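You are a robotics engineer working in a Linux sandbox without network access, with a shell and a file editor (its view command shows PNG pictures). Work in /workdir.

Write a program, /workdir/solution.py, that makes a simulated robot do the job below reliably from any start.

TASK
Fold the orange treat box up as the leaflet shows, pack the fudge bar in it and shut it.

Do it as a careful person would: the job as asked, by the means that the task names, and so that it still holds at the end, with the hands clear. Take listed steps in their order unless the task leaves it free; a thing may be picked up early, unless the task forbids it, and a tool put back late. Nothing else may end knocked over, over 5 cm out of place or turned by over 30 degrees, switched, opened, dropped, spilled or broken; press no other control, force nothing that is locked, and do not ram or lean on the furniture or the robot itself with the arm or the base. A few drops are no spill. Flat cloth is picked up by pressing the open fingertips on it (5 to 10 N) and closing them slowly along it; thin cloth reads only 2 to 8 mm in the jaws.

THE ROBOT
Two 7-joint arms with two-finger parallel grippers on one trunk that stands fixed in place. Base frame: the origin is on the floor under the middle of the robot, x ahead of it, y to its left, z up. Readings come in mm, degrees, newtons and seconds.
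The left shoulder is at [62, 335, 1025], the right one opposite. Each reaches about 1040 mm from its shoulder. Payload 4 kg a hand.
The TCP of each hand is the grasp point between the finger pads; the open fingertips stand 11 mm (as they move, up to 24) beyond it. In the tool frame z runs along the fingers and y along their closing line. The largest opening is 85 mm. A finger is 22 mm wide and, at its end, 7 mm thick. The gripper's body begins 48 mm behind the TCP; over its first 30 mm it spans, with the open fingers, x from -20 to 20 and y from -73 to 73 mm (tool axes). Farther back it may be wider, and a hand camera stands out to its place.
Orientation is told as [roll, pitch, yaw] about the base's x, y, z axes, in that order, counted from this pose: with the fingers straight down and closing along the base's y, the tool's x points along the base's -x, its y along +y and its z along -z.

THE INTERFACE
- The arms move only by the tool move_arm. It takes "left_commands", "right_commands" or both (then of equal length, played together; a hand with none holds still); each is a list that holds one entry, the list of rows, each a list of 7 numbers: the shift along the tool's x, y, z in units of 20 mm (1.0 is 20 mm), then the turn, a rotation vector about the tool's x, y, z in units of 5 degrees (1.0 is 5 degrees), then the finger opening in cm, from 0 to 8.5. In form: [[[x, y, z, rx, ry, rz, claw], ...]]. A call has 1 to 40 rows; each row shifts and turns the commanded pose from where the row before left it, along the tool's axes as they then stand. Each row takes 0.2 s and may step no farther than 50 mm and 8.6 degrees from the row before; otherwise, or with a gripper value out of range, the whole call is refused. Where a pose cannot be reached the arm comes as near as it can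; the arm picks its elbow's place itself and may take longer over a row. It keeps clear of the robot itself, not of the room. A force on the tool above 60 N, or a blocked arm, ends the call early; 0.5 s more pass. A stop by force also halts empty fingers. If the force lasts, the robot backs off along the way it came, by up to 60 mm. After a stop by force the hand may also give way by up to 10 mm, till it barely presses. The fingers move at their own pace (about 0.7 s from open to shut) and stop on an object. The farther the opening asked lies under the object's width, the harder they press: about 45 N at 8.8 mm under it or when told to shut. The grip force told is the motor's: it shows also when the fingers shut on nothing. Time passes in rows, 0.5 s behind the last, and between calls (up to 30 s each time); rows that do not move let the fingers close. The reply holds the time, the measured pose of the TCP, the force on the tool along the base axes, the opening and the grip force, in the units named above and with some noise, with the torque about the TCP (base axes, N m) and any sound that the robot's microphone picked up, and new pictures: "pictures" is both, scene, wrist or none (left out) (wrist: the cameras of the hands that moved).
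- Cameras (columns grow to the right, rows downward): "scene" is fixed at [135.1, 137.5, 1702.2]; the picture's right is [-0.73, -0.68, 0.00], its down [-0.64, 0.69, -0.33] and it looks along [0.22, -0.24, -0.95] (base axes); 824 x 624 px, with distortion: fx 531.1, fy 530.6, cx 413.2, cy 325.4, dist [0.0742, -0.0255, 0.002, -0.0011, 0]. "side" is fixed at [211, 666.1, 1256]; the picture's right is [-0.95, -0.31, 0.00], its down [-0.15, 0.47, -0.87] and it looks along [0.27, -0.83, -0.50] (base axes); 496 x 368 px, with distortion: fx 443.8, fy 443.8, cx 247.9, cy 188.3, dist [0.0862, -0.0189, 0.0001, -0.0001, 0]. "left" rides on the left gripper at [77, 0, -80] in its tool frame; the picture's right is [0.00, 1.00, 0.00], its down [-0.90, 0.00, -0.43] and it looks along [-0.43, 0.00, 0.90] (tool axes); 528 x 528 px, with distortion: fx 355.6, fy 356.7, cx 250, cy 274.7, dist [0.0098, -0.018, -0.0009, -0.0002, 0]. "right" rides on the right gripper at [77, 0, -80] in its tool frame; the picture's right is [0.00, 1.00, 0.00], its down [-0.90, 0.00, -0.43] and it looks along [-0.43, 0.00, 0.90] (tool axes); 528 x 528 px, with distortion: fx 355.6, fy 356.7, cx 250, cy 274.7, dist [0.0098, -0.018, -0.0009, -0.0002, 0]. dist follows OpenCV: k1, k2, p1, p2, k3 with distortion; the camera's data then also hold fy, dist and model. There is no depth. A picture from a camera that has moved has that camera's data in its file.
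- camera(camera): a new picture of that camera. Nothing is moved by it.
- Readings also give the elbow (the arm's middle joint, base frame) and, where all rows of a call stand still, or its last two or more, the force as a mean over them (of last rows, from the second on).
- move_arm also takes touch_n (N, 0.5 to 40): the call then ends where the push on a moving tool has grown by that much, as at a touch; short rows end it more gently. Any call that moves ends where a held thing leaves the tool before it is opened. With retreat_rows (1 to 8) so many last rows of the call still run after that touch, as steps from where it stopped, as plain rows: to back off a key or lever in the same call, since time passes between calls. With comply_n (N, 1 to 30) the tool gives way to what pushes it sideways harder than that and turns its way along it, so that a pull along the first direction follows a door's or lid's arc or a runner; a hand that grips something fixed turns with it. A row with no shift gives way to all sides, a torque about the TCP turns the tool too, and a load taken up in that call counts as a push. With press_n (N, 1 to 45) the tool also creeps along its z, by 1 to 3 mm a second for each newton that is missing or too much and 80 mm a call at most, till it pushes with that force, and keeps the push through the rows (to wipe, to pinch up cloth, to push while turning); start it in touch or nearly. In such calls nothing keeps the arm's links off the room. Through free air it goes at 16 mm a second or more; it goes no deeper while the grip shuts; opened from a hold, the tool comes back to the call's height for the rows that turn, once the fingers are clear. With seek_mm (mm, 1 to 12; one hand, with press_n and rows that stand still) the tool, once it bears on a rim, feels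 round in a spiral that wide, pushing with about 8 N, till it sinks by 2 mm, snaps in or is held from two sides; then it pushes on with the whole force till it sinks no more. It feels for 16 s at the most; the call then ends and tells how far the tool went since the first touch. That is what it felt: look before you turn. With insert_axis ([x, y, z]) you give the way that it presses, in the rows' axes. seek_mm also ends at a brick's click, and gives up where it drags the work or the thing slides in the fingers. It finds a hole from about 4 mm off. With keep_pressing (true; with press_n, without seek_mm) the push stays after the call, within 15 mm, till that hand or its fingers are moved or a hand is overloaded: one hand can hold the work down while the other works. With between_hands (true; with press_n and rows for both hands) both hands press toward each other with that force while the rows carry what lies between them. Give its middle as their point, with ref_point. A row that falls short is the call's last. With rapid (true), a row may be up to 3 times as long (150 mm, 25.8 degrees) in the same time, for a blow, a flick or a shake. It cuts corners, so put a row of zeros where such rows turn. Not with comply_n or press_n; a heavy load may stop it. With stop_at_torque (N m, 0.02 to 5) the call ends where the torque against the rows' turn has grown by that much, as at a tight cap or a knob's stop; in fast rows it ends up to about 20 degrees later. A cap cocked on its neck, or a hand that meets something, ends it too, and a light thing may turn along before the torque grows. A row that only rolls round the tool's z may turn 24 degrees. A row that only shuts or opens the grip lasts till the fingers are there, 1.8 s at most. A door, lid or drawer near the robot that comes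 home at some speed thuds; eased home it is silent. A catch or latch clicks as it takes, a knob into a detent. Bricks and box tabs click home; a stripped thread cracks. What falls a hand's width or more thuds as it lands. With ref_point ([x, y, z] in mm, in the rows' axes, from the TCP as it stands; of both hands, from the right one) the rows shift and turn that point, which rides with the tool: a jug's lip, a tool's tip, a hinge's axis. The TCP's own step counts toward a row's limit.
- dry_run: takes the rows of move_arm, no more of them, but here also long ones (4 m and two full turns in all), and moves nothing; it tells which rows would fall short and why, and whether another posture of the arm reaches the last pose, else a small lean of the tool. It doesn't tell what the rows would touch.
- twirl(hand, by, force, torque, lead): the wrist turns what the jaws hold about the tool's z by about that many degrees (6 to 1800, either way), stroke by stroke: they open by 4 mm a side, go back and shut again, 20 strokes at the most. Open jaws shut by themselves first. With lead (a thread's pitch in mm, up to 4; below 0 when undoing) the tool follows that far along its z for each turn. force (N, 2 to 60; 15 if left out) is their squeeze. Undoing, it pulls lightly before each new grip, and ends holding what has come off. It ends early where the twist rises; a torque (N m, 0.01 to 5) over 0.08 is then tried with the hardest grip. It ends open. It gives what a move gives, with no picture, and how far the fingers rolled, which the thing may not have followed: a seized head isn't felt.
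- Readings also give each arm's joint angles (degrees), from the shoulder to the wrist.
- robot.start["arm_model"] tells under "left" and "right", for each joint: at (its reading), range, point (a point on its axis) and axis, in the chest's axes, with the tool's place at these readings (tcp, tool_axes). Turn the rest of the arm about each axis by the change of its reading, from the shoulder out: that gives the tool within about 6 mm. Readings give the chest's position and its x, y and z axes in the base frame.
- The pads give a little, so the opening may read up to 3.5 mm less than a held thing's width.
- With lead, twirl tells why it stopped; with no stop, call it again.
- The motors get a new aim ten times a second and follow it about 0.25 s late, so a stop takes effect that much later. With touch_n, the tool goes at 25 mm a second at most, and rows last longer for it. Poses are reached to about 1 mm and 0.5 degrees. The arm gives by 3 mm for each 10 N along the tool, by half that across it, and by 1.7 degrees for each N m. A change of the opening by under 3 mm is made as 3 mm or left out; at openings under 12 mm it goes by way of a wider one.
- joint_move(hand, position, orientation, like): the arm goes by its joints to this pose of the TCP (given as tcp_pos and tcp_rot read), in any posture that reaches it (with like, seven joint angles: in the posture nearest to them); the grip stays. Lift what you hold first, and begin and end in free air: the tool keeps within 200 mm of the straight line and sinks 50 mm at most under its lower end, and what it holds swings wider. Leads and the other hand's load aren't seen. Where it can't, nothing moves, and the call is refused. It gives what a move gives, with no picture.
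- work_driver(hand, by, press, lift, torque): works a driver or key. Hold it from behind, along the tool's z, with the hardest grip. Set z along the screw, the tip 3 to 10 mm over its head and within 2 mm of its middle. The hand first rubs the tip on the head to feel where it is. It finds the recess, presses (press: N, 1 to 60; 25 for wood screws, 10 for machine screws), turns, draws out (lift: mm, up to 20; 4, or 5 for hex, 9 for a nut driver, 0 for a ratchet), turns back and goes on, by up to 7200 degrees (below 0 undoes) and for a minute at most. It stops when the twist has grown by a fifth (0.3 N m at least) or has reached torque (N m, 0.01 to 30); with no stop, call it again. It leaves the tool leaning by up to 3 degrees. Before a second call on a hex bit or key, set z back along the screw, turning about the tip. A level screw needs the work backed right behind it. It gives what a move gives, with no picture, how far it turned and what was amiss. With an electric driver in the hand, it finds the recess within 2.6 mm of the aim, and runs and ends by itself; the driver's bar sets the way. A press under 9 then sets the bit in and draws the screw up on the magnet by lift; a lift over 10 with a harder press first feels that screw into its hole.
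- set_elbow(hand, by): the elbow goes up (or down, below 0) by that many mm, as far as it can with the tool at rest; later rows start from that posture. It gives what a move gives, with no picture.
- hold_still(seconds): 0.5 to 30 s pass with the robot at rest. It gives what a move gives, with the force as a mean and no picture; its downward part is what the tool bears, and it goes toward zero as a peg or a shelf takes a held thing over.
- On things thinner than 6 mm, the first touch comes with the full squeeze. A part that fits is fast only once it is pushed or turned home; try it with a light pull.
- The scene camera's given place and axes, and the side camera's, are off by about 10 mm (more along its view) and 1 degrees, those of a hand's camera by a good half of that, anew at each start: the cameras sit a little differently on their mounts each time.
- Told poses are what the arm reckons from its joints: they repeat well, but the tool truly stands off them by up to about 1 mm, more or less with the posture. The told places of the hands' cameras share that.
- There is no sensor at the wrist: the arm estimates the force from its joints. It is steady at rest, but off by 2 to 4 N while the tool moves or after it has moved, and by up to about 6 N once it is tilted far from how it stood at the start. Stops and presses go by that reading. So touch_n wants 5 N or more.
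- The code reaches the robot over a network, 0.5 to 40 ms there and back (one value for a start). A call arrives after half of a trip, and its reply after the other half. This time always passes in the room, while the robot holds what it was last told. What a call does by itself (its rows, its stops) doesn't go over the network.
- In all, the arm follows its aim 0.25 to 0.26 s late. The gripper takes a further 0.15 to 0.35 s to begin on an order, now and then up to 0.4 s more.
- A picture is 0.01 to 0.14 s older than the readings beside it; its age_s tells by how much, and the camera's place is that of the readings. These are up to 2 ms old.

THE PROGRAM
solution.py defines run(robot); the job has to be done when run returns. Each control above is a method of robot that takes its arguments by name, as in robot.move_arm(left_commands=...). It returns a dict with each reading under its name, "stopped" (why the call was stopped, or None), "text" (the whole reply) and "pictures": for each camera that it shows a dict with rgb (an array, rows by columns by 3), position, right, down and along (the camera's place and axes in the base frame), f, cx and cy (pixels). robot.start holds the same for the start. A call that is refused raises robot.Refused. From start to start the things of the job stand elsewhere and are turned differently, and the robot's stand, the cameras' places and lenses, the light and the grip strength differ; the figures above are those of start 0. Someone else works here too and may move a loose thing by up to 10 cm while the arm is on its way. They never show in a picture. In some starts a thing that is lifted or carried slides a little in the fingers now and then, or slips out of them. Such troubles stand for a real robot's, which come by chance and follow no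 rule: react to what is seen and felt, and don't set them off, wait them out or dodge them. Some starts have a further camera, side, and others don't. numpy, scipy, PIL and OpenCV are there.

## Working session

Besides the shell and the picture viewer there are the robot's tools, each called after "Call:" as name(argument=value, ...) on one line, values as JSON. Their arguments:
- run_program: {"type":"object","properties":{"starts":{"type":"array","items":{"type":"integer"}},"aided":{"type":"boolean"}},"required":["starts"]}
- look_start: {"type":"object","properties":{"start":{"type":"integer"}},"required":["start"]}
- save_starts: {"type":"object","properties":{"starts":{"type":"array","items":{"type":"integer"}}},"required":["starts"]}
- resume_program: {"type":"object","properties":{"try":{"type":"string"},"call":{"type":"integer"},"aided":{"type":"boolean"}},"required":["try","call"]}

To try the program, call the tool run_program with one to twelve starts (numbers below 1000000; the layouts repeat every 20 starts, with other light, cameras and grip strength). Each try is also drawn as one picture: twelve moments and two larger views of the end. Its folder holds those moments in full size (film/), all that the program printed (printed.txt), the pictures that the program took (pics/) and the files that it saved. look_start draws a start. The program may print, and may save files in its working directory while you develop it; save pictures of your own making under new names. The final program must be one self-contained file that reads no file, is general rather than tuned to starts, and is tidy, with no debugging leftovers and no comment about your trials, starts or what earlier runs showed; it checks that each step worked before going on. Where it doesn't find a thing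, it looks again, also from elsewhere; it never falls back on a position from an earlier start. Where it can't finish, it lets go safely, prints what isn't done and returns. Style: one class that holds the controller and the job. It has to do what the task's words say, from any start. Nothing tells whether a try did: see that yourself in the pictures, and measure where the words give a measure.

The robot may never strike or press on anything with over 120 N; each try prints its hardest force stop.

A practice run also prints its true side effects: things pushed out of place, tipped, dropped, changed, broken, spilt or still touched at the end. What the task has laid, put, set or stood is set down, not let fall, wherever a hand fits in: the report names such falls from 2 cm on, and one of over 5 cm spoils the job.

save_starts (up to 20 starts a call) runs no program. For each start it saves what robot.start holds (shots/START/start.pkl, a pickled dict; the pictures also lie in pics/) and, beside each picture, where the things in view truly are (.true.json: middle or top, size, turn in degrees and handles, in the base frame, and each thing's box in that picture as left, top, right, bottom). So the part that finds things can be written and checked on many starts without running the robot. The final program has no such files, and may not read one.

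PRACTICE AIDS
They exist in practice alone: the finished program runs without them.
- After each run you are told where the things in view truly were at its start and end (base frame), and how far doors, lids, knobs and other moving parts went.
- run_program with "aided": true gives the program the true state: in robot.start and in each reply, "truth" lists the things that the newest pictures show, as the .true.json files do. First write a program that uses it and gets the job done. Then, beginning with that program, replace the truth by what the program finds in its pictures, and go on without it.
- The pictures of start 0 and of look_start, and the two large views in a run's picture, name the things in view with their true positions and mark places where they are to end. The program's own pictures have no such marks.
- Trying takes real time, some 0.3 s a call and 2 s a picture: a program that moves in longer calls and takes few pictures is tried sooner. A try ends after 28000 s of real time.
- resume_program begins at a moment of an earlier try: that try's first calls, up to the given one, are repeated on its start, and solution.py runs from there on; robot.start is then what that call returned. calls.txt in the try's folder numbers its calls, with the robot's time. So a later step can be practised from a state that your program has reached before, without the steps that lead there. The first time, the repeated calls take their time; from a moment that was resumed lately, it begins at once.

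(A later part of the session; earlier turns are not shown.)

```bash
cd /workdir; cat src/d_ops.py
```

```text
    # ------------------------------------------------------------------------ the fudge bar

    def pick_fudge(self):
        """Takes the bar gently by its long sides with the left hand and lifts it off the table."""
        def grip(height, opening):
            place = vec(self.fudge['x'], self.fudge['y'], height)
            easy = easy_yaw(LEFT, place)
            return self.table_pose(LEFT, place, yaw=easy + wrap(self.fudge['yaw'] - easy, 180), opening=opening)

        self.withdraw(self.lookouts(420, 0, 250))
        self.go(LEFT, grip(200, 85))
        for height in (130, 70):
            self.go(LEFT, grip(height, 85))
            expected, self.fudge = self.fudge, self.spot_fudge(self.photograph([LEFT]))
            if not self.fudge or np.hypot(*(self.fudge[k] - expected[k] for k in 'xy')) > 25:
                raise RuntimeError('the fudge bar has been moved')
        self.go(LEFT, grip(35, 80))
        if self.go(LEFT, grip(9, 80), step=4, touch_n=6):
            raise RuntimeError('a finger has landed on the fudge bar')
        self.go(LEFT, *[grip(9, opening) for opening in (66, 58, 55, 52) for _ in range(2)])
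        for self.hold in (45, 44, 43, 42):
            self.go(LEFT, *[grip(9, self.hold + 3.5)] * 3, *[grip(9, self.hold)] * 4)
            if self.reply['left_grasp_force'] > 2.6:
                break
        self.carry(grip(22, self.hold), step=7)

    def carry(self, *poses, step=20):
        self.go(LEFT, *poses, step=step, carrying=True)
        if self.reply['left_grasp_force'] < 1:
            raise RuntimeError('the fudge bar is not in the fingers')

    def work_zone(self):
        """The cells of the table that the blank and the fingers are still going to pass over."""
        stations = [(self.state['x'], self.state['y'], self.state['yaw'])]
        if self.state['front'] < 35:
            stations = [*self.plan_shift()[0], (*self.place, SQUARE)]
        stations += [(FOLDING_PLACE[0], stations[-1][1], SQUARE), (*FOLDING_PLACE, SQUARE)]
        flat, solids = {**self.state, **dict.fromkeys(HINGES, 0)}, []
        for start, end in zip(stations, stations[1:]):
            end = vec(*end[:2], start[2] + wrap(end[2] - start[2]))
            for place in np.linspace(start, end, 2 + int(np.abs((end - start) * (1, 1, 4)).max() / 20)):
                solids += box_solids({**flat, **dict(zip(('x', 'y', 'yaw'), place))})
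        fingers = (abs(MAP_X - FOLDING_PLACE[0]) < 30) & (abs(MAP_Y[:, None] - FOLDING_PLACE[1]) < 290)
        return footprint(solids) | fingers

    def fudge_is_clear(self):
        self.fudge = self.spot_fudge(self.views) or self.fudge
        room = cv2.distanceTransform(1 - self.work_zone(), cv2.DIST_L2, 5) * CELL
        return room[footprint(fudge_solids(self.fudge)) > 0].min() > 10

    def park_fudge(self):
        """Sets the bar aside, where the folding will not touch it."""
        room = cv2.distanceTransform(1 - self.work_zone(), cv2.DIST_L2, 5) * CELL
        room = np.minimum(room, cv2.distanceTransform(self.bare, cv2.DIST_L2, 5) * CELL + 10)
        x, y = np.meshgrid(MAP_X, MAP_Y)
        reach = np.hypot(x - SHOULDER[LEFT][0], y - SHOULDER[LEFT][1])
        way = np.hypot(x - self.fudge['x'], y - self.fudge['y'])
        options = []
        for yaw, size in ((0, FUDGE[1::-1]), (90, FUDGE[:2])):
            gap = cv2.erode(room, np.ones([length // CELL + 1 for length in size], np.uint8))
            merit = np.where((reach > 300) & (reach < 640) & (y > 0), np.minimum(gap, 32) - way / 40, -np.inf)
            options.append((merit.max(), x.flat[merit.argmax()], y.flat[merit.argmax()], yaw))
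        _, x, y, yaw = max(options)
        self.pick_fudge()
        easy = easy_yaw(LEFT, vec(x, y))
        yaw = easy + wrap(yaw - easy, 180)

        def spot(height, opening):
            return self.table_pose(LEFT, (x, y, height), yaw=yaw, opening=opening)

        self.carry(spot(22, self.hold))
        self.go(LEFT, spot(8.5, self.hold), step=4)
        self.go(LEFT, *[spot(8.5, 62)] * 5, spot(60, 62), step=15)
        self.fudge.update(x=x, y=y, yaw=yaw)

    def pack_fudge(self):
        def over(height, opening=None, x=0, y=-8):
            return self.pose(LEFT, (x, y - (height - 22) * 0.12, height), (0, -7), 90, opening or self.hold)

        self.pick_fudge()
        self.carry(over(25, x=-165, y=-35), over(76, x=-160, y=-35), over(76, y=-15), over(72))
        self.carry(over(22), step=8)
        self.go(LEFT, *[over(22, 53)] * 5)
        self.go(LEFT, over(100, 53), over(130, 53, -120, -35), step=15)

    # ------------------------------------------------------------------------ the flat blank

    def is_at(self, place, slack=15):
        return (np.hypot(self.state['x'] - place[0], self.state['y'] - place[1]) < slack
                and abs(wrap(self.state['yaw'] - SQUARE)) < slack / 3)

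    def plan_shift(self):
        """The places through which two fingertips, set in opposite inner corners of the blank, take
        it toward its place; and the corner of the left one."""
        start, goal = vec(self.state['x'], self.state['y']), vec(*self.place)
        yaw = self.state['yaw']
        wanted, options = wrap(SQUARE - yaw), []
        rim = np.vstack([outline for *_, outline in PANELS.values()])
        for corner in itertools.product((139, -139), (64.5, -64.5)):
            slant = wrap(yaw + bearing(*corner) - 90)       # of the line between the hands
            turn = np.clip(slant + wanted, -100, 100) - slant
            path = [(*start, yaw)]
            for share in np.linspace(0, 1, int(abs(turn) / 6) + 3):
                x, y = start + (goal - start) * share
                axes = rotation(0, 0, yaw + turn * share)[:2, :2]
                x = min(x, self.edge + WORK_DEPTH - (rim @ axes[0]).max())
                path.append((max(x, self.edge + 14 + abs(axes[0] @ corner)), y, yaw + turn * share))
            arms = [rotation(0, 0, place[2])[:2, :2] @ corner for place in path]
            reaches = vec(*(np.linalg.norm(place[:2] - side * arm - SHOULDER[hand])
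                            for place, arm in zip(path, arms) for side, hand in HAND.items()))
            cost = (abs(wanted - turn) + 0.1 * max(abs(slant), abs(slant + turn)) + 1000 * (abs(slant) > 100)
                    + 2 * abs(reaches - reaches.clip(*WRIST_REACH)).max()
                    + 2 * max(0, self.edge + 10 + abs(arms[0][0]) - start[0]))
            options.append((cost, path, corner))
        return min(options)[1:]

    def shift_blank(self):
        path, corner = self.plan_shift()
        middle = (path[0][2] + path[-1][2]) / 2

        def finger(side, place, height, clearance=0):
            point = -side * (vec(*corner) + np.sign(corner) * clearance)
            pose = self.pose(HAND[side], (*point, height), box=dict(zip(('x', 'y', 'yaw'), place)))
            pose[2] += 2 * (pose[0] < self.edge + 8)        # so that it cannot catch on the table's edge
            easy = easy_yaw(HAND[side], vec(*path[len(path) // 2][:2]) + (0, -side * 130))
            pose[5] = easy + wrap(middle - SQUARE - easy, 180) + place[2] - middle
            return pose

        def both(*stations):
            return {hand: [finger(side, *station) for station in stations] for side, hand in HAND.items()}

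        self.approach(**both((path[0], 110, 10)))
        self.move(**both((path[0], 12, 10)))
        self.move(**both((path[0], -1, 10), (path[0], -1, 10), (path[0], -1)), step=5)
        self.move(**both(*[(place, -1) for place in path[1:]]), step=20)
        self.move(**both((path[-1], 0, 5), (path[-1], 60, 5)))
        self.state.update(zip(('x', 'y', 'yaw'), path[-1]))

    # ------------------------------------------------------------- the front and back walls

    def front_holder(self, y, height):
        return self.pose(RIGHT, (0, y, height), (17, 36), -115)

    def front_lifter(self, y, height):
        """Open fingertips whose inner edges bear on the front wall's cut edge."""
        return self.pose(LEFT, (0, y, height), opening=50, tool_point=(-11, 0, 0))

    def break_back_crease(self):
        """Holds the back wall down and levers the floor up by the front edge, so that this crease
        gives before the lid's does when the back is raised."""
        def lever(radius, angle, lift=0):
            return self.front_lifter(52.5 - radius * cos(angle), radius * sin(angle) + lift)

        self.approach(left=[lever(185, 0, 120)], right=[self.front_holder(76, 120)])
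        self.move([lever(165, 0, 15)], [self.front_holder(76, 20)])
        self.move([lever(159, 0, -1.5)], [self.front_holder(76, -8)], step=4)
        self.go(LEFT, lever(148, 0, -1.5), step=5)
        self.go(LEFT, *[lever(148, a) for a in arc(0, 50, 4)], step=20)
        self.go(LEFT, *[lever(148, a) for a in arc(50, 22, 6)], lever(172, 22), lever(185, 0, 60), step=20)
        self.go(RIGHT, self.front_holder(76, 20), self.front_holder(76, 80), step=15)

    def break_front_crease(self):
        """Presses on the front wall's cut edge and lifts it by friction."""
        def edge(angle):
            return self.front_lifter(-52.5 - 35 * cos(angle), 42 * sin(angle))

        self.approach(left=[self.front_lifter(-132, 120)], right=[self.front_holder(24, 120)])
        self.move([self.front_lifter(-112.5, 15)], [self.front_holder(24, 20)])
        self.move([self.front_lifter(-106.5, -1.5)], [self.front_holder(24, -17)], step=4)
        self.move([self.front_lifter(-87.5, -1.5)], [self.front_holder(15, -17)], step=5)
        self.go(LEFT, *map(edge, arc(0, 42, 6)), step=8)
        self.move([self.front_lifter(-97.5, 42), self.front_lifter(-115, 70)],
                  [self.front_holder(24, -10), self.front_holder(24, 30)], step=15)

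    def raise_front(self):
        """Pushes the front wall up and well over, as it springs back by half."""
        def finger(out, height, lean=0):
            return self.pose(LEFT, (-24, -52.5 - out, height), (0, -lean), tool_point=(-11, 0, 0))

        def face(angle):
            return finger(36 * cos(angle) + 1.5 * sin(angle), 1.4 + 36 * sin(angle) - 1.5 * cos(angle),
                          np.clip((angle - 90) * 0.6, 0, 22))

        start = self.state['front']
        out, height = 49 * cos(start) + 1.4 * sin(start), max(49 * sin(start) - 14, -0.5)
        under = 49 * sin(start) - height
        self.approach(left=[finger(75, 120)], right=[self.front_holder(24, 120)])
        self.move([finger(out + 8, height + 12)], [self.front_holder(24, 20)])
        self.move([finger(out + 4, height)], [self.front_holder(24, -10)], step=5)
        self.go(LEFT, finger(out - 5, height),
                *[finger(49 * cos(a) + 1.4 * sin(a) - 5 * (90 - a) / (90 - start), 49 * sin(a) - under)
                  for a in arc(start, 90, 10)], *map(face, arc(90, 146, 10)), step=10)
        self.go(LEFT, *map(face, arc(146, 60, 15)), finger(60, 60), finger(80, 150), step=25)
        self.go(RIGHT, self.front_holder(24, 20), self.front_holder(24, 100))

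    def side_holder(self, side, height, y=0, lean=35):
        """A fingertip on the flat side wall."""
        return self.pose(HAND[side], (side * 122, y, height), (side * lean, 0), -side * 90)

    def raise_back(self):
        """Swings the back wall up and well over by the far end of the lid."""
        def finger(out, height):
            return self.pose(RIGHT, (-35, 52.5 + out, height), tool_point=(11, 0, 0))

        start, length = self.state['back'], 193.5
        out, height = length * cos(start), length * sin(start)
        under = min(20, height)

        def face(angle):
            radius = length - under
            return finger(radius * cos(angle) + 1.5 * sin(angle), 1.4 + radius * sin(angle) - 1.5 * cos(angle))

        self.approach(left=[self.side_holder(-1, 120, -18, 45)], right=[finger(120, height + 130)])
        self.move([self.side_holder(-1, 15, -18, 45)], [finger(out + 16, height + 45)])
        self.go(LEFT, self.side_holder(-1, 0, -18, 45), step=4)
        self.go(RIGHT, finger(out + 12, height + 3), finger(out + 5, height - under), step=15)
        self.go(RIGHT, finger(out - 3, height - under),
                *[finger(length * cos(a) - 3, length * sin(a) - under) for a in arc(start, 90, 8)],
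                *map(face, arc(90, 144, 8)), step=25)
        self.go(RIGHT, *map(face, arc(144, 55, 8)), finger(130, 230))
        self.move([self.side_holder(-1, 20, -18, 45), self.side_holder(-1, 120, -18, 45)], [finger(100, 260)])

    def drag_tray(self):
        """Pinches the front wall and slides the box to the folding place."""
        angle = self.state['front']
        point, lean = vec(-45, -52.5 - 25 / np.tan(np.radians(angle)) * 0.4, 25), (angle - 90) * 0.4

        def pinch(rise, opening, box=None):
            return self.pose(LEFT, point + (0, 0, rise), (0, lean), 90, opening, box=box)

        goal = dict(x=self.place[0], y=self.place[1], yaw=self.state['yaw'] + wrap(SQUARE - self.state['yaw']))
        self.approach(left=[pinch(90, 50)])
        self.go(LEFT, pinch(0, 50), *[pinch(0, 0)] * 5)
        self.go(LEFT, pinch(0, 0, dict(goal, y=self.state['y'])), pinch(0, 0, goal), step=20)
        self.state.update(goal)
        self.go(LEFT, *[pinch(0, 40)] * 4, pinch(80, 40))

    # ------------------------------------------------------------ the ears and the side walls

    def fold_ears(self, side):
        """Sweeps the ears of one side in till they lie on their wall; they spring back to square."""
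        hand, other = HAND[side], HAND[-side]
        ends = [end for end, name in ((1, 'back'), (-1, 'front')) if self.state[f'{hand} {name} ear'] < 65]

        def finger(end, out, inward, height, lean_out, lean_in):
            return self.pose(hand, (side * (85 + out), end * (52.5 - inward), height),
                             (side * lean_out, -lean_in * (end > 0)), side * 90)

        self.approach(**{other: [self.side_holder(-side, 120)], hand: [finger(1, 100, 52, 130, 30, 0)]})
        self.go(other, self.side_holder(-side, 15))
        self.go(other, self.side_holder(-side, -1), step=4)
        for end in ends:
            for step, path in (
                    (35, [(100, -50, 90, 35, 0), (34, -50, 12, 35, 0), (34, -20, 12, 35, 0)]),
                    (10, [(38, 0, 12, 35, 0), (34, 18, 12, 30, 5), (20, 30, 12, 20, 12), (0, 32, 12, 12, 18),
                          (-20, 28, 12, 5, 20), (-32, 17, 12, 0, 20), (-34, 8, 12, 0, 20)]),
                    (25, [(-34, 25, 20, 0, 20), (-30, 45, 75, 0, 20), (-10, 55, 110, 10, 20),
                          (90, 55, 120, 30, 5)])):
                self.go(hand, *[finger(end, *station) for station in path], step=step)
        self.go(other, self.side_holder(-side, 20))

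    def floor_holder(self, side, height):
        return self.pose(HAND[side], (side * 25, -8, height), (side * 25, -5), side * 90)

    def inner_finger(self, side, x, height, opening, lean, y=0, lean_y=0):
        """Open fingers across a side wall, with the outer one's tip at the given place."""
< truncated lines 267-290 >
... hand: [finger(198, 0)]}, step=5)
        self.go(hand, finger(181.5, 0), step=4)
        self.go(hand, *map(edge, arc(0, 108, 7)), step=7)
        self.go(hand, edge(105, -3), finger(165, 75), finger(200, 70))
        self.go(other, self.floor_holder(-side, 15), self.floor_holder(-side, 110))

    def crease_side(self, side):
        """Pinches the inner wall, pulls the outer wall upright by it, then takes it lower down and
        bends the crease at the outer wall's top."""
        hand, other = HAND[side], HAND[-side]
        x, height = self.side_edge(side)

        def finger(x, height, opening=70, lean=20):
            return self.inner_finger(side, x, height, opening, lean)

        def pull(angle, opening=0, rise=5):
            return self.pose(hand, (side * (88.2 + 56 * cos(angle)), 0, 1.4 + 56 * sin(angle) + rise), opening=opening)

        def bend(angle, lean, opening=0, back=2):
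            return self.pose(hand, (side * (88.2 + 49.1 * cos(angle)), 0, 1.4 + 49.1 * sin(angle)),
                             (-side * lean, 0), 0, opening, (0, 0, back))

        self.approach(**{other: [self.floor_holder(-side, 130)], hand: [finger(x + 10, 130)]})
        self.move(**{other: [self.floor_holder(-side, 15)], hand: [finger(x + 10, height + 10)]})
        self.move(**{other: [self.floor_holder(-side, -9)], hand: [finger(x + 10, max(1, height - 28))]}, step=6)
        self.go(hand, finger(x - 5, max(1, height - 28)), finger(165, 10, 50, 10), pull(0, 30, 7), step=10)
        self.go(hand, *[pull(0)] * 6, *map(pull, arc(0, 90, 9)), step=10)
        self.go(hand, *[pull(90, 7)] * 6)
        self.go(hand, bend(90, 0, 7), *[bend(90, 0)] * 7, step=4)
        self.go(hand, *[bend(a, (90 - a) * 0.36) for a in arc(90, 12, 8)], step=8)
        self.go(hand, bend(20, 12), bend(28, 0), *[bend(28, 0, 30)] * 3, bend(28, 0, 40, 75), step=20)
        self.go(other, self.floor_holder(-side, 15), self.floor_holder(-side, 110))

    def is_rolled(self, side):
        outer, top, inner = (self.state[f'{HAND[side]} {part}'] for part in ('outer', 'top', 'inner'))
        return outer > 80 and top + inner > 155

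    def is_locked(self, side):
        return side in self.clicked and self.is_rolled(side)

    def wall_presser(self, side, height, opening=0):
        return self.pose(HAND[side], (side * 84.8, -3, height), (0, -6), 0, opening)

    def lock_side(self, side):
        """Rolls a side wall over its ears and presses its tabs into the floor. Meanwhile the other
        hand holds the front and back walls upright by their far ears, or steadies the far wall."""
        hand, other = HAND[side], HAND[-side]

        def clamp(angle, rise):
            (y1, z1), (y0, z0) = [(end * (52.5 + up * cos(angle) - out * sin(angle)), 1.4 + up * sin(angle) + out * cos(angle))
                                  for end, out, up in ((1, 35, 40), (-1, 44, 34.1))]
            return self.pose(other, (-side * 87, (y0 + y1) / 2, (z0 + z1) / 2 + rise),
                             (-side * 5, -bearing(y1 - y0, z1 - z0)), -side * 90, min(85, np.hypot(y1 - y0, z1 - z0) - 4))

        def finger(x, height, opening=38, lean=38):
            return self.inner_finger(side, x, height, opening, lean, -3, -6)

        def outer(angle, lean=38):
            return finger(88.2 + 43 * cos(angle) + 1.4 * sin(angle), 1.4 + 43 * sin(angle) - 1.4 * cos(angle), 38, lean)

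        if self.is_locked(-side):
            self.approach(**{other: [self.wall_presser(-side, 130)], hand: [finger(200, 130, lean=30)]})
            self.go(other, self.wall_presser(-side, 60))
            self.go(other, self.wall_presser(-side, 45), step=4)
        else:
            start = min(self.state['front'], self.state['back']) - 3
            self.approach(**{other: [clamp(start, 90)], hand: [finger(200, 130, lean=30)]})
            self.go(other, clamp(start, 8))
            self.go(other, clamp(start, -3), step=4)
            self.go(other, *[clamp(a, -4.5) for a in arc(start, 92, 7) for _ in range(3)])
        if self.is_rolled(side):
            self.go(hand, finger(96, 90, lean=0), finger(96, 60, lean=0))
            self.go(hand, finger(92, 28, lean=0), step=8)
        else:
            self.clicked.discard(side)
            self.go(hand, finger(185, 30))
            self.go(hand, finger(150, 26), finger(130, 28), *map(outer, arc(40, 90, 10)), step=10)
            self.go(hand, outer(90, 0), finger(89.6, 28, lean=0), step=6, turn=5)
        clicks = self.clicks
        self.go(hand, *[finger(89.6, height, opening, 0) for opening, height in ((30, 26), (24, 24), (19, 22), (14, 22))
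                        for _ in range(3)], *[self.wall_presser(side, 22, 7)] * 6)
        self.go(hand, self.wall_presser(side, 1, 7), step=2)
        self.go(hand, self.wall_presser(side, 8, 7), *[self.wall_presser(side, 8, 25)] * 4,
                self.wall_presser(side, 75, 25), *[self.wall_presser(side, 70)] * 3, self.wall_presser(side, 58))
        self.go(hand, self.wall_presser(side, 39), step=3)
        if self.clicks == clicks:
            self.go(hand, self.wall_presser(side, 31), step=2)
        if self.clicks > clicks:
            self.clicked.add(side)
        self.move(**{h: [np.r_[aim[:2], aim[2] + rise, aim[3:]] for rise in (25, 90)] for h, aim in self.aim.items()})

    # ------------------------------------------------------------------------------ the lid

    def lid_pitch(self):
        """0 with the lid upright, 90 with it shut."""
        return self.state['back'] + self.state['lid'] - 90

    @staticmethod
    def on_lid(pitch, along, inside=0):
        """The y and z of a point that far along the lid from its hinge, and that far off its inner face."""
        return vec(52.5 - along * sin(pitch) - inside * cos(pitch), 50.5 + along * cos(pitch) - inside * sin(pitch))

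    def on_tuck(self, pitch, bend, along, outside=0):
        angle = pitch + bend
        return self.on_lid(pitch, 101.6) + (outside * cos(angle) - along * sin(angle), along * cos(angle) + outside * sin(angle))

    def fold_wings(self):
        """Pinches both wings, turns them in and leads them into the tray; then lays the lid down."""
        start, entered = self.lid_pitch(), 45

        def wing(side, fold, pitch, opening, along=67, out=0, upright=0, depth=30):
            return self.pose(HAND[side], (side * (77 + out), *self.on_lid(pitch, along)), (0, upright - pitch),
                             -side * (90 + fold), opening, (depth, 0, 0))

        def both(*stations):
            return {hand: [wing(side, *station) for station in stations] for side, hand in HAND.items()}

        def leave(side):
            self.go(HAND[side], *[wing(side, 95, entered, 20)] * 4, wing(side, 95, entered, 20, 96, 0, 5, 33), step=15)
            self.go(HAND[side], wing(side, 90, entered, 20, 96, 70, 12, 33),
                    self.pose(HAND[side], (side * 170, 0, 150), (0, 0), 180, 20))

        def hook(pitch, rise, slack):
            y, height = self.on_lid(pitch, 122, -1.4)
            opening = 23 * sin(pitch) + 3 + slack
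            return self.pose(RIGHT, (35, y - opening / 2, height + rise + 3), (15, 0), 90, opening)

        self.approach(**both((0, start, 30, 170, 60)))
        self.move(**both((0, start, 30, 120, 10)))
        self.move(**both((0, start, 30), *[(0, start, 0)] * 6), step=15)
        self.move(**both(*[(fold, start, 0) for fold in arc(0, 95, 7)]))
        self.move(**both(*[(95, pitch, 0) for pitch in arc(start, entered, 5)]))
        leave(1)
        self.go(RIGHT, self.pose(RIGHT, (170, 0, 200), (8, 0), 90, 20), hook(entered, 50, 6), hook(entered, 8, 6))
        self.go(RIGHT, hook(entered, 2, 3), hook(entered, 0, 3), step=4)
        leave(-1)
        self.go(RIGHT, hook(50, 0, 4), *[hook(54, 0, 14)] * 3, *[hook(pitch, 0, 14) for pitch in arc(54, 88, 5)], step=12)
        self.go(RIGHT, hook(65, 10, 14), hook(65, 80, 14), step=12)

    def wings_are_in(self):
        return self.lid_pitch() > 42 and min(self.state['left wing'], self.state['right wing']) > 78

    def rear_fingers(self, y, height, lean=10):
        return self.pose(LEFT, (0, y, height), (0, lean), 180, 50, (-11, 0, 0))

    def tuck_fingers(self, y, height, lean=0):
        return self.pose(RIGHT, (0, y, height), (0, -lean), 0, 50, (-11, 0, 0))

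    def crease_tuck(self):
        """Lays the lid flat and bends the tuck flap over the front wall's edge."""
        start = self.lid_pitch()
        y, height = self.on_tuck(start, 0, 30)
        self.approach(left=[self.rear_fingers(44, 170)], right=[self.tuck_fingers(-100, 190)])
        self.move([self.rear_fingers(44, 70)], [self.tuck_fingers(y, height + 15)])
        self.move([self.rear_fingers(44, 47)],
                  [self.tuck_fingers(*self.on_tuck(pitch, 0, 30, 1.4)) for pitch in arc(start, 90, 6)], step=8)
        self.go(RIGHT, *[self.tuck_fingers(-54 - 23 * cos(a) - sin(a), 52 - 23 * sin(a) + cos(a))
                         for a in arc(0, 75, 8)], step=6)
        self.go(RIGHT, self.tuck_fingers(-85, 35), self.tuck_fingers(-105, 45), self.tuck_fingers(-125, 90), step=10)
        self.go(LEFT, self.rear_fingers(44, 70), step=10)

    def shut_lid(self):
        """Pushes the tuck flap's tip back behind the front wall and stands on that wall as a shoehorn,
        while the other hand presses the lid down."""
        start = self.lid_pitch()
        y, height = self.on_tuck(start, self.state['tuck'], 43)

        def presser(pitch, rise=0):
            return self.pose(LEFT, (-20, *self.on_lid(pitch, 65, -1.4) + (0, rise)), (-15, 20), 180, 0, (-11, 0, 0))

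        self.approach(left=[self.rear_fingers(62, 170, 0)], right=[self.tuck_fingers(y - 20, 170)])
        self.move([self.rear_fingers(62, 70, 0)], [self.tuck_fingers(y - 14, height + 20)])
        self.move([self.rear_fingers(58, 42, 6), self.rear_fingers(52, 42, 12)],
                  [self.tuck_fingers(y - 10, height - 10), self.tuck_fingers(y - 3, height - 10)], step=8)
        self.go(RIGHT, *[self.tuck_fingers(y + (-43 - y) * share, max(54, height - 10 + (60 - height) * min(1, share * 1.2)))
                         for share in (0.33, 0.66, 1)], step=5)
        self.go(RIGHT, self.tuck_fingers(-44, 44), step=3)
        self.go(LEFT, self.rear_fingers(60, 45, 12), self.rear_fingers(60, 80, 15), self.rear_fingers(40, 110, 20),
                presser(56, 15), step=20)
        self.go(LEFT, *map(presser, arc(56, 73, 4)), step=4)
        if self.force(LEFT)[2] > 14:
            raise RuntimeError('the tuck flap has landed on the front wall')
        self.go(RIGHT, self.tuck_fingers(-55, 54, 5), self.tuck_fingers(-100, 120, 5), step=15)
        self.go(LEFT, *map(presser, arc(73, 95, 4)), step=4)
        self.go(LEFT, presser(90, 10), presser(90, 60), step=10)

    def is_shut(self):
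        return self.lid_pitch() > 85 and self.state['tuck'] > 80 and self.wings_are_in()

    # ------------------------------------------------------------------------------ the job

    def attempt(self, task, action, expected=None):
        """Does a step once and looks at what has come of it."""
        self.task = task
        self.tries[task] += 1
        if self.tries[task] > TRIES:
            raise RuntimeError(f'it has not worked in {TRIES} tries')
        try:
            action()
        except (RuntimeError, self.robot.Refused) as trouble:
            print(f'While {task}: {trouble}.')
            self.let_go()
        self.look(expected)

    def make_ready(self):
        """Sees to it that the fudge bar is out of the way and the box stands at its place."""
        while self.place is not None:
            if not self.fudge_is_clear():
                self.attempt('setting the fudge bar aside', self.park_fudge)
            elif self.is_at(self.place):
                return
            elif self.state['front'] < 35:
                self.attempt('turning the blank', self.shift_blank)
            else:
                self.attempt('sliding the box', self.drag_tray)

    def until(self, task, is_done, action, expected=None):
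        """Repeats a step till it has worked."""
        while not is_done():
            self.make_ready()
            self.attempt(task, action, expected)

    def fold(self, task, action, angles):
        """A step that has worked when some hinges stand at the first of two angles at least; the
        second is the one to be expected."""
        self.until(task, lambda: all(self.state[hinge] >= angle[0] for hinge, angle in angles.items()), action,
                   {hinge: angle[1] for hinge, angle in angles.items()})

    def work(self):
        self.survey()
        self.until('gauging the cameras', lambda: self.calibrated, self.calibrate)
        self.place = max(345, self.edge + 122), RAISING_Y
        self.fold('creasing the back wall', self.break_back_crease, {'back': (7, 16)})
        self.fold('creasing the front wall', self.break_front_crease, {'front': (7, 15)})
        self.fold('raising the front wall', self.raise_front, {'front': (55, 69)})
        self.fold('raising the back wall', self.raise_back, {'back': (52, 65)})
        self.place = FOLDING_PLACE
        for side in (1, -1):
            self.fold(f'folding the {HAND[side]} ears in', lambda: self.fold_ears(side),
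                      {f'{HAND[side]} {end} ear': (65, 86) for end in ('front', 'back')})
        for side in (1, -1):
            name = HAND[side]
            self.fold(f'curling the {name} wall', lambda: self.curl_side(side), {name + ' inner': (12, 45)})
            self.until(f'creasing the {name} wall', lambda: self.state[name + ' outer'] > 15,
                       lambda: self.crease_side(side), {name + ' outer': 30, name + ' top': 44, name + ' inner': 19})
        for side in (1, -1):
            self.until(f'locking the {HAND[side]} wall', lambda: self.is_locked(side), lambda: self.lock_side(side),
                       {'front': 88, 'back': 90, **{f'{HAND[side]} {part}': 90 for part in ('outer', 'top', 'inner')}})
        self.make_ready()
        self.place = None
        self.until('packing the fudge bar', self.is_packed, self.pack_fudge)
        self.until('folding the wings in', self.wings_are_in, self.fold_wings,
                   {'lid': 64, 'tuck': 0, 'left wing': 88, 'right wing': 88})
        self.fold('creasing the tuck flap', self.crease_tuck, {'tuck': (10, 23)})
        self.until('shutting the lid', self.is_shut, self.shut_lid, {'lid': 91, 'tuck': 92})

    def is_packed(self):
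        self.fudge = self.spot_fudge(self.views) or self.fudge
        return np.hypot(self.fudge['x'] - self.state['x'], self.fudge['y'] - self.state['y']) < 40

    def run(self):
        try:
            self.work()
            print('The box is folded, packed and shut.')
        except (RuntimeError, self.robot.Refused) as trouble:
            self.let_go()
            print(f'Not done: {self.task} and what follows it ({trouble}).')


def run(robot):
    BoxFolder(robot).run()
```

```bash
cd /workdir; sed -n 262,294p src/d_ops.py; cat dev/hook.py; cat dev/L dev/off.py dev/t3.py dev/t6.py dev/x.sh dev/res.py
```

```text
    def floor_holder(self, side, height):
        return self.pose(HAND[side], (side * 25, -8, height), (side * 25, -5), side * 90)

    def inner_finger(self, side, x, height, opening, lean, y=0, lean_y=0):
        """Open fingers across a side wall, with the outer one's tip at the given place."""
        return self.pose(HAND[side], (side * x, y, height), (side * lean, lean_y), 0, opening,
                         (0, -side * opening / 2, 0))

    def side_edge(self, side):
        """How far out and how high the free edge of a side wall is."""
        angles = np.cumsum([self.state[f'{HAND[side]} {part}'] for part in ('outer', 'top', 'inner')])
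        return 88.2 + cos(angles) @ (49.1, 6.9, 48.3), sin(angles) @ (49.1, 6.9, 48.3)

    def curl_side(self, side):
        """Presses on the inner wall's cut edge and curls it up by friction."""
        hand, other = HAND[side], HAND[-side]

        def finger(x, height, opening=36, lean=12):
            return self.inner_finger(side, x, height, opening, lean)

        def edge(angle, press=1):
            bearing_on, bend = max(0, angle - 12), min(angle / 2, 13)
            return finger(
                137.3 + 6.9 * cos(bend) + 48.3 * cos(angle) - press * np.interp(angle, (30, 70), (11, 7)) * cos(bearing_on),
                6.9 * sin(bend) + 48.3 * sin(angle) - press * 3.5 * sin(bearing_on) + min(angle / 10, 1))

        self.approach(**{other: [self.floor_holder(-side, 130)], hand: [finger(205, 130)]})
        self.move(**{other: [self.floor_holder(-side, 15)], hand: [finger(203, 15)]})
        self.move(**{other: [self.floor_holder(-side, -9)], hand: [finger(198, 0)]}, step=5)
        self.go(hand, finger(181.5, 0), step=4)
        self.go(hand, *map(edge, arc(0, 108, 7)), step=7)
        self.go(hand, edge(105, -3), finger(165, 75), finger(200, 70))
        self.go(other, self.floor_holder(-side, 15), self.floor_holder(-side, 110))


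# ======================================================================= dev hook
import json,sys,time,pickle
np.set_printoptions(precision=1,suppress=True,linewidth=200)
_log=open('log.txt','w')
def log(*a): _log.write(' '.join(str(x) for x in a)+'\n'); _log.flush()
TN={'front':'front wall','back':'back wall','lid':'lid','tuck':'tuck flap'}; AB={'front':'F','back':'B','lid':'lid','tuck':'tk'}
for _h in(LEFT,RIGHT):
    for _a,_b,_c in(('front ear','front ear','fe'),('back ear','back ear','be'),('outer','outer wall','O'),('top','wall top','T'),('inner','inner wall','I'),('wing','lid wing','w')):
        TN[f'{_h} {_a}']=f'{_h} {_b}'; AB[f'{_h} {_a}']=_h[0]+_c
class Spy:
    def __init__(s,r): s.r=r; s.start=r.start; s.Refused=r.Refused; s.n=0; s.T={}; s.seen={}; s.t=0; s.note(r.start)
    def note(s,rep):
        s.seen={t['name']:t for t in rep.get('truth') or []}; s.T.update(s.seen); s.t=rep.get('time',s.t)
    def __getattr__(s,name):
        def f(**k):
            try: rep=getattr(s.r,name)(**k)
            except s.Refused as e: log('REFUSED',name,str(e)[:200]); raise
            s.n+=1; s.note(rep); return rep
        return f
def true_state(T,st):
    b=T['orange treat box']; A=[(0,0)]; Q=[b['centre'][:2]]
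    for k,v in {'front wall':(0,-52.5),'back wall':(0,52.5),'left outer wall':(-88.2,0),'right outer wall':(88.2,0)}.items():
        if 'orange treat box '+k in T: A.append(v); Q.append(T['orange treat box '+k]['pivot'][:2])
    A=np.array(A,float); Q=np.array(Q,float); yaw=b['yaw']
    if len(A)>3:
        a=A-A.mean(0); q=Q-Q.mean(0); y2=bearing((a*q).sum(),(a[:,0]*q[:,1]-a[:,1]*q[:,0]).sum()); yaw+=np.clip(wrap(y2-yaw),-.5,.5)
    c=(Q-A@rotation(0,0,yaw)[:2,:2].T).mean(0); out=dict(st,x=c[0],y=c[1],yaw=yaw)
    for h in HINGES:
        if 'orange treat box '+TN[h] in T: out[h]=T['orange treat box '+TN[h]]['now']
    return out
class Dev(BoxFolder):
    def __init__(s,robot):
        s.spy=Spy(robot); super().__init__(s.spy); s.k=0; s.lastf=None; s.last={}; s.shown={}; s.fresh={}
    def caller(s):
        f=sys._getframe(2)
        while f.f_code.co_name in('go','move','carry','approach'): f=f.f_back
        return f'{f.f_code.co_name}:{f.f_lineno-f.f_code.co_firstlineno}'
    def angles(s,T):
        b=T.get('orange treat box')
        if not b: return ''
        d=rotation(0,0,s.state['yaw']).T@(vec(*b['centre'])-(s.state['x'],s.state['y'],740))
        dy=wrap(b['yaw']-s.state['yaw']); out=f"box[{d[0]:.0f} {d[1]:.0f} {d[2]:.0f}] {dy:.0f} t{b['tilt']} " if max(abs(d[0]),abs(d[1]),abs(d[2]-1.4),abs(dy),b['tilt'])>2.2 else ''
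        for h in HINGES:
            t=T.get('orange treat box '+TN[h])
            if t and (abs(t['now']-s.shown.get(h,0))>2.5 or h in FINE): s.shown[h]=t['now']; out+=f"{AB[h]}={t['now']:.{1 if h in FINE else 0}f} "
        return out
    def move(s,left=(),right=(),**k):
        tag=s.caller()
        if tag.split(':')[0] in PICS: k['pictures']='wrist' if PICS[tag.split(':')[0]] else 'both'
        try: return super().move(left,right,**k)
        finally:
            out=f'. {s.spy.n} {tag} '; Rb=rotation(0,0,s.state['yaw']).T
            for h,p in((LEFT,left),(RIGHT,right)):
                F=Rb@s.force(h); e=Rb@(s.measured(h)-s.aim[h])[:3]; j=vec(*s.reply[h+'_joint angles'])
                if len(p) or np.linalg.norm(F)>6:
                    out+=f"{h[0].upper() if len(p) else h[0]}"+(f" e{np.round(e).astype(int)}" if np.linalg.norm(e)>2 else '')+(f" F{np.round(F).astype(int)}" if np.linalg.norm(F)>4 else '')+(f" w{s.reply[h+'_width']:.0f}/{s.reply[h+'_grasp_force']:.0f}" if s.reply[h+'_grasp_force']>1 and s.reply[h+'_width']>1.5 else '')+(f' J{np.round(j).astype(int)}' if (np.abs(j)>vec(165,118,165,140,165,111,168)).any() else '')+' '
            extra=[l for l in s.reply['text'].split('\n') if l and not any(l.startswith(x) for x in('time','left_','right_','chest','left joints allow','right joints allow'))]
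            log(out.replace('[ ','[').replace('  ',' '),'|',s.angles(s.spy.seen) if 'pictures' in k or LIVE else '',*extra)
    def save(s,kind,views,**k):
        s.k+=1
        pickle.dump(dict(kind=kind,task=s.task,call=s.spy.n,state=dict(s.state),truth=dict(s.spy.T),fresh=s.fresh,aim=dict(s.aim),edge=s.edge,table=dict(s.table),fudge=s.fudge,views=[dict({a:v[a] for a in('hand','position','right','down','along','f','fy','cx','cy','dist')},n=v['n']) for v in views],**k),open(f'd{s.k:03d}_{kind}.pkl','wb'))
    def photograph(s,hands=(LEFT,RIGHT)):
        V=[]; s.fresh={}
        for h in hands:
            V+=super().photograph([h]); V[-1]['n']=s.spy.n; s.fresh.update(s.spy.seen)
        return V
    def box_has_moved(s,hands):
        V=s.photograph(hands); m=misfit(V,s.state)
        if HOVER or m>0.08: s.save('hover',V)
        b=s.fresh.get('orange treat box')
        if m>0.08 or b and np.hypot(b['centre'][0]-s.state['x'],b['centre'][1]-s.state['y'])>4: log('   HOVER misfit',round(m,2),b and b['centre'])
        return m>0.11
    def survey(s):
        super().survey(); log('survey edge',s.edge,'table',{h:round(z,1) for h,z in s.table.items()})
    def calibrate(s):
        super().calibrate(); log('calib',s.calibrated,*[vec(*[s.state[k] for k in MOUNT[h]]) for h in MOUNT])
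    def spot_fudge(s,views):
        f=super().spot_fudge(views); t=s.fresh.get('fudge bar'); s.save('fudge',views)
        if t and f and max(abs(f['x']-t['centre'][0]),abs(f['y']-t['centre'][1]),abs(wrap(f['yaw']-t['yaw'],180)),t['tilt'])<4 and t['centre']==s.lastf: pass
        elif t: s.lastf=t['centre']; log('   fudge true',t['centre'],t['yaw'],'t',t['tilt'],'est-true',f and vec(f['x']-t['centre'][0],f['y']-t['centre'][1],wrap(f['yaw']-t['yaw'],180)))
        elif f: log('   fudge est',f and vec(f['x'],f['y'],f['yaw']))
        if USE_TRUTH and t and t['centre'][2]>752: return dict(x=t['centre'][0],y=t['centre'][1],z=740,yaw=t['yaw'])
        return f
    def look(s,expected=None):
        old=dict(s.state); super().look(expected); new=s.state; s.state=old; s.save('look',s.views,expected=expected or {}); s.state=new
        est=s.state; txt=''
        if 'orange treat box' in s.fresh:
            tr=true_state({**s.spy.T,**s.fresh},est); tr.update({k:v for k,v in true_state(s.fresh,est).items() if k in('x','y','yaw')})
            txt=f"TRUE {tr['x']:.0f} {tr['y']:.0f} {tr['yaw']:.0f} t{s.fresh['orange treat box']['tilt']} "+' '.join(f'{AB[h]}={tr[h]:.0f}' for h in HINGES if abs(tr[h]-s.last.get(h,0))>2.5); s.last=tr
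            txt+=f" ERR {vec(est['x']-tr['x'],est['y']-tr['y'],wrap(est['yaw']-tr['yaw']))} "+' '.join(f'{AB[h]}{est[h]-tr[h]:+.0f}' for h in HINGES if abs(est[h]-tr[h])>(4 if h in('front','back','lid','tuck') else 10))
            if USE_TRUTH: s.state=tr
        else: txt=f"EST {est['x']:.0f} {est['y']:.0f} {est['yaw']:.0f} "+' '.join(f'{AB[h]}={est[h]:.0f}' for h in HINGES if abs(est[h])>2.5)
        log(f'LOOK {s.spy.n} t{s.spy.t:.0f} [{s.task}]',txt,f"q{getattr(s,'share',0):.2f}")
        if STOP and STOP(s): raise SystemExit
def print(*a): log('PRINT',*a); __builtins__['print'](*a) if isinstance(__builtins__,dict) else __builtins__.print(*a)
def run(robot):
    d=Dev(robot)
    if SAVED:
        d.state.update(SAVED['state']); d.edge=SAVED['edge']; d.table=SAVED.get('table',{LEFT:740.,RIGHT:739.6}); d.fudge=SAVED.get('fudge'); d.calibrated=True; d.clicked={k for k in HAND if d.is_rolled(k)}
        for h,k in((LEFT,1),(RIGHT,-1)):
            d.aim[h][6]=min(85,round(d.reply[h+'_width'])); d.aim[h][5]=easy_yaw(h,vec(*d.reply[h+'_tcp_pos']))-k*d.reply[h+'_joint angles'][6]
        d.read_aims()
    try: d.run()
    except SystemExit: pass
    log('END',d.task,d.spy.n,'calls')
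SAVED=None; FINE=(); PICS={}; LIVE=False; HOVER=False; USE_TRUTH=False; STOP=None
#!/bin/bash
# L [pattern] [run] : show log lines
d=$(ls -d /workdir/runs/${2:-}* | sort -V | tail -1); echo $d
grep -E "${1:-^[^.]}" $d/log.txt | grep -vE '^\. [0-9]+ [a-z_]+:[0-9]+ (L |R |L R ) ?\| *$' | sed -E 's/  +/ /g; s/; the commanded pose.*//; s/np.float64//g' | cut -c1-${3:-220}
"offline: load saved looks"
import sys,glob,json,pickle,os,numpy as np,cv2
sys.path.insert(0,'/workdir')
src=''.join(open(f'/workdir/src/{f}').read() for f in('a_geom.py','b_vis.py','c_ctl.py','d_ops.py'))
exec(compile(src,'sol','exec'))
hk=open('/workdir/dev/hook.py').read(); exec(hk[hk.index('TN={'):hk.index('class Spy')]+hk[hk.index('def true_state'):hk.index('class Dev')])
np.set_printoptions(precision=1,suppress=True,linewidth=200)
_idx={}
def pic_file(run,v):
    if run not in _idx:
        _idx[run]=[(f[:-5]+'.png',np.array(json.load(open(f))['position'])) for f in sorted(glob.glob(f'{run}/pics/*.json')) if 'true' not in f and not os.path.basename(f).startswith('000') and ('left' in f or 'right' in f)]
        ns=sorted({w['n'] for f in glob.glob(run+'/d*.pkl') for w in pickle.load(open(f,'rb'))['views']}); _idx[run,'n']=ns
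    L=_idx[run]; ns=_idx[run,'n']; k=ns.index(v['n'])
    c=[i for i,(f,p) in enumerate(L) if v['hand'] in os.path.basename(f) and np.abs(p-v['position']).max()<0.06 and i>=k]
    return L[min(c)][0]
def white(run,hand):
    if (run,hand) not in _idx:
        f=[f for f in sorted(glob.glob(f'{run}/pics/*{hand}.png')) if not os.path.basename(f).startswith('000')][0]; _idx[run,hand]=table_colour(dict(rgb=cv2.imread(f)[...,::-1]))
    return _idx[run,hand]
def load(f):
    d=pickle.load(open(f,'rb')); run=os.path.dirname(f)
    d['views']=[read_picture(v['hand'],dict(v,file=pic_file(run,v),rgb=cv2.imread(pic_file(run,v))[...,::-1].copy()),white(run,v['hand'])) for v in d['views']]
    if 'orange treat box' in d['fresh']:
        tr=true_state({**d['truth'],**d['fresh']},d['state']); tr.update({k:v for k,v in true_state(d['fresh'],d['state']).items() if k in('x','y','yaw')}); d['true']=tr
    return d
def folder(d):
    s=BoxFolder.__new__(BoxFolder); s.state=dict(d['state']); s.views=d['views']; s.edge=d['edge']; s.table=d.get('table'); s.fudge=d.get('fudge'); s.aim=d['aim']; s.clicked=set(); s.task=d['task']; return s
def draw(v,state,col=(0,255,0),img=None):
    img=v['rgb'][...,::-1].copy() if img is None else img
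    for sl in box_solids(state): cv2.polylines(img,[np.round(project(v,state,sl[1::2])*16).astype(np.int32)],True,col,1,cv2.LINE_AA,4)
    return img
"t3.py [-v] [-f] [-m] RUN... : chain estimate() through saved looks; -f: step failed (old pictures); -m: box moved"
import sys,time
exec(open('/workdir/dev/off.py').read())
V='-v' in sys.argv; rng=np.random.default_rng(1); n=0
for run in [a for a in sys.argv[1:] if a[0]!='-']:
  for rd in sorted(glob.glob(f'/workdir/runs/{run}*')):
    st=None; last=None
    for f in sorted(glob.glob(f'{rd}/d*_look.pkl')):
        d=load(f); s=folder(d)
        if 'true' not in d: continue
        tr=d['true']
        if st and abs(tr['back'])>3:
            s.state.update({h:st[h] for h in HINGES})
            if not d['task'].startswith(('sliding','turning')): s.state.update({k:st[k] for k in('x','y','yaw')})
        if '-m' in sys.argv:
            a=rng.uniform(0,360); r=rng.uniform(30,100); s.state['x']+=r*cos(a); s.state['y']+=r*sin(a); s.state['yaw']+=rng.uniform(-25,25)
        t=time.time(); before=dict(s.state); s.estimate(d['expected']); st=e=s.state; n+=1
        if '-f' in sys.argv:
            prev,last=last,d
            if not prev or not d['expected']: continue
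            s.state=before; s.views=prev['views']; tr=prev['true']; t=time.time(); s.estimate(d['expected']); e=s.state
        err=vec(e['x']-tr['x'],e['y']-tr['y'],wrap(e['yaw']-tr['yaw'])); hs=' '.join(f'{AB[h]}{e[h]-tr[h]:+.0f}' for h in HINGES if abs(e[h]-tr[h])>(4 if h in('front','back','lid','tuck') else 10))
        if '-m' in sys.argv: st=dict(st,**{k:tr[k] for k in['x','y','yaw']+HINGES})
        if V or hs or abs(err).max()>1.5 and st['z']==d['state']['z'] and 'finding' not in d['task'] or s.share<0.85: print(f[14:-9],d['task'][:22],f'q{s.share:.2f} {time.time()-t:.1f}s',err,hs)
print(n,'looks')
"t6.py pkl... : overlay of estimate (green) and truth (blue)"
exec(open('/workdir/dev/off.py').read())
rows=[]
for f in sys.argv[1:]:
    d=load(f); s=folder(d); s.estimate(d['expected']); ims=[]
    for v in d['views']:
        im=draw(v,s.state); p=project(v,s.state,np.vstack(box_solids(d['true']))); c=((p.min(0)+p.max(0))/2).clip(160,368).astype(int)
        ims+=[im[c[1]-160:c[1]+160,c[0]-160:c[0]+160],v['rgb'][c[1]-160:c[1]+160,c[0]-160:c[0]+160,::-1]]
    rows.append(np.hstack(ims)); print(f,round(s.share,2),' '.join(f"{AB[h]}={s.state[h]:.0f}/{d['true'][h]:.0f}" for h in HINGES if abs(s.state[h]-d['true'][h])>4))
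cv2.imwrite('/workdir/pics/m.png',np.vstack(rows))
#!/bin/bash
# x.sh RUN CALL : build with dev/x.py as the experiment, resuming there
cd /workdir; dev/build.sh "$(python3 dev/res.py $1 $2)" >/dev/null; cat dev/x.py >> solution.py; python3 -m py_compile solution.py && echo built
"res.py RUN CALL: prints the SAVED= line for a resume"
import sys,glob,pickle
best=None
for f in sorted(glob.glob(f'/workdir/runs/{sys.argv[1]}*/d*.pkl')):
    d=pickle.load(open(f,'rb'))
    if d['call']<=int(sys.argv[2]) and d['kind']=='look' or best is None: best=d
fl=lambda D:D and {k:round(float(v),3) for k,v in D.items()}
print('SAVED='+repr(dict(state=fl(best['state']),edge=float(best['edge'] or 230),**{k:fl(best[k]) for k in('table','fudge') if k in best})))
```

```bash
cd /workdir; dev/L "" 051_start3 260 | tail -22
```

```text
 fudge true [334.0, 180.0, 751.0] 0.0 t 0 est-true [-1. 4. 0.7]
LOOK 123 t311 [raising the back wall] TRUE 361 -70 -90 t0 B=64 ERR [ 0.3 -0.8 -0. ] q0.98
LOOK 134 t339 [sliding the box] TRUE 488 1 -90 t0 B=56 ERR [ 0.4 -0.8 -0.2] q0.96
LOOK 152 t382 [folding the right ears in] TRUE 490 0 -90 t0 F=53 B=47 rfe=88 rbe=82 ERR [ 0.3 -0.9 0.7] q0.92
LOOK 170 t424 [folding the left ears in] TRUE 493 1 -91 t0 B=49 lfe=88 lbe=84 ERR [ 0.4 -0.9 0.6] q0.94
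LOOK 185 t459 [curling the right wall] TRUE 492 2 -91 t0 rI=46 ERR [ 0.6 -1. 0.6] q0.93
LOOK 203 t507 [creasing the right wall] TRUE 492 2 -90 t0 rO=29 rT=41 rI=19 ERR [ 0.6 -0.9 -0.4] q0.91
LOOK 218 t545 [curling the left wall] TRUE 492 1 -90 t0 lI=47 ERR [ 0.9 -0.5 -0.4] rT+19 rI-21 q0.90
LOOK 236 t594 [creasing the left wall] TRUE 492 1 -91 t0 lO=31 lT=47 lI=20 ERR [ 0.2 -1.1 0.6] rT+19 rI-21 q0.89
LOOK 256 t646 [locking the right wall] TRUE 492 0 -90 t0 F=89 B=90 rbe=89 rO=89 rT=85 rI=94 ERR [ 0.3 -0.7 -0.4] q0.95
LOOK 275 t705 [locking the left wall] TRUE 491 0 -90 t0 lbe=89 lO=89 lT=92 lI=87 ERR [ 0.1 -0.7 -0.3] rT-42 q0.93
LOOK 297 t748 [packing the fudge bar] TRUE 491 0 -90 t0 ERR [ 0. -0.6 -0.3] rT-41 rI-20 q0.93
 fudge true [484.0, -2.0, 754.0] -90.0 t 0 est-true [ 0.7 -1.7 0. ]
LOOK 318 t796 [folding the wings in] TRUE 492 -0 -90 t0 lid=59 lw=88 rw=88 ERR [ 0.2 -1. -0. ] rT-39 rI-22 q0.97
LOOK 332 t837 [creasing the tuck flap] TRUE 495 0 -90 t0 lid=65 tk=22 ERR [ 0.6 -1. -0.1] rT-43 rI-24 q0.98
LOOK 353 t891 [shutting the lid] TRUE 496 0 -90 t0 lid=92 tk=88 ERR [-0.2 -0.9 0.2] lid-10 lT-17 rT-41 rI-23 q0.90
LOOK 373 t943 [shutting the lid] TRUE 511 0 -90 t0 ERR [-0.4 -0.5 0.2] lid-10 lT-48 lI+15 rT-37 rI-38 q0.89
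LOOK 393 t997 [shutting the lid] TRUE 547 7 -86 t0 ERR [-0.3 -0.6 0. ] lid-10 lT-49 lI+23 rT-35 rI-67 q0.89
LOOK 413 t1050 [shutting the lid] TRUE 581 7 -89 t0 ERR [ 0.1 -0.6 0.3] lid-11 lT-49 lI+39 rT-34 rI-70 q0.85
PRINT While shutting the lid: a pose is out of reach.
PRINT Not done: shutting the lid and what follows it (a pose is out of reach).
END shutting the lid 427 calls
```

```bash
cd /workdir; for s in 4 5 6; do dev/L "shutting|PRINT" 051_start$s 200 | grep -v '^\.'; done; ls runs/051_start3/d*look.pkl | tail -6
```

```text
/workdir/runs/051_start4
LOOK 353 t904 [shutting the lid] TRUE 495 3 -90 t0 lid=92 tk=88 ERR [1.4 1.2 0. ] lid-11 lfe-10 lbe-11 lT-52 rT-46 rI-21 q0.87
LOOK 373 t958 [shutting the lid] TRUE 531 7 -87 t0 ERR [1.4 1.1 0.1] lT-42 lI-23 rfe+16 rT-45 rI-43 q0.94
PRINT The box is folded, packed and shut.
END shutting the lid 373 calls
/workdir/runs/051_start5
LOOK 368 t938 [shutting the lid] TRUE 496 2 -90 t0 lid=92 tk=88 ERR [-0.3 0.6 0.1] lid-10 rbe-17 rT-40 q0.89
LOOK 388 t991 [shutting the lid] TRUE 526 7 -92 t0 ERR [-0.1 0.8 -0.1] lid-4 lT-21 rbe-17 rT-38 rI-24 rw-25 q0.95
PRINT While shutting the lid: the tuck flap has landed on the front wall.
LOOK 407 t1044 [shutting the lid] TRUE 543 25 -86 t0 ERR [0.1 0.7 0.1] lid-10 lT-43 lI+22 rT-38 rI-61 rw-32 q0.90
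PRINT While shutting the lid: stopped in row 9 (left hand): the force on the tool passed its limit at 62 N (the readings are from after the stop)
LOOK 426 t1099 [shutting the lid] TRUE 581 39 -81 t0 ERR [ 0. 0.7 -0.1] lid-11 lT-43 lI+34 rT-38 rI-58 rw-31 q0.88
PRINT While shutting the lid: a pose is out of reach.
PRINT Not done: shutting the lid and what follows it (a pose is out of reach).
END shutting the lid 440 calls
/workdir/runs/051_start6
LOOK 351 t912 [shutting the lid] TRUE 495 3 -90 t0 lid=92 tk=88 ERR [-0.4 1. -0. ] lid-20 tk+8 rw-11 q0.89
LOOK 371 t965 [shutting the lid] TRUE 532 8 -85 t0 ERR [-0.1 0.8 0. ] lid-11 lT-15 rw-12 q0.88
PRINT While shutting the lid: the tuck flap has landed on the front wall.
LOOK 390 t1017 [shutting the lid] TRUE 562 2 -83 t0 ERR [-0.2 0.6 -0.1] lid-11 lT-47 lI-24 rw-12 q0.88
PRINT While shutting the lid: a pose is out of reach.
PRINT Not done: shutting the lid and what follows it (a pose is out of reach).
END shutting the lid 404 calls
runs/051_start3/d042_look.pkl
runs/051_start3/d043_look.pkl
runs/051_start3/d044_look.pkl
runs/051_start3/d045_look.pkl
runs/051_start3/d046_look.pkl
runs/051_start3/d047_look.pkl
```

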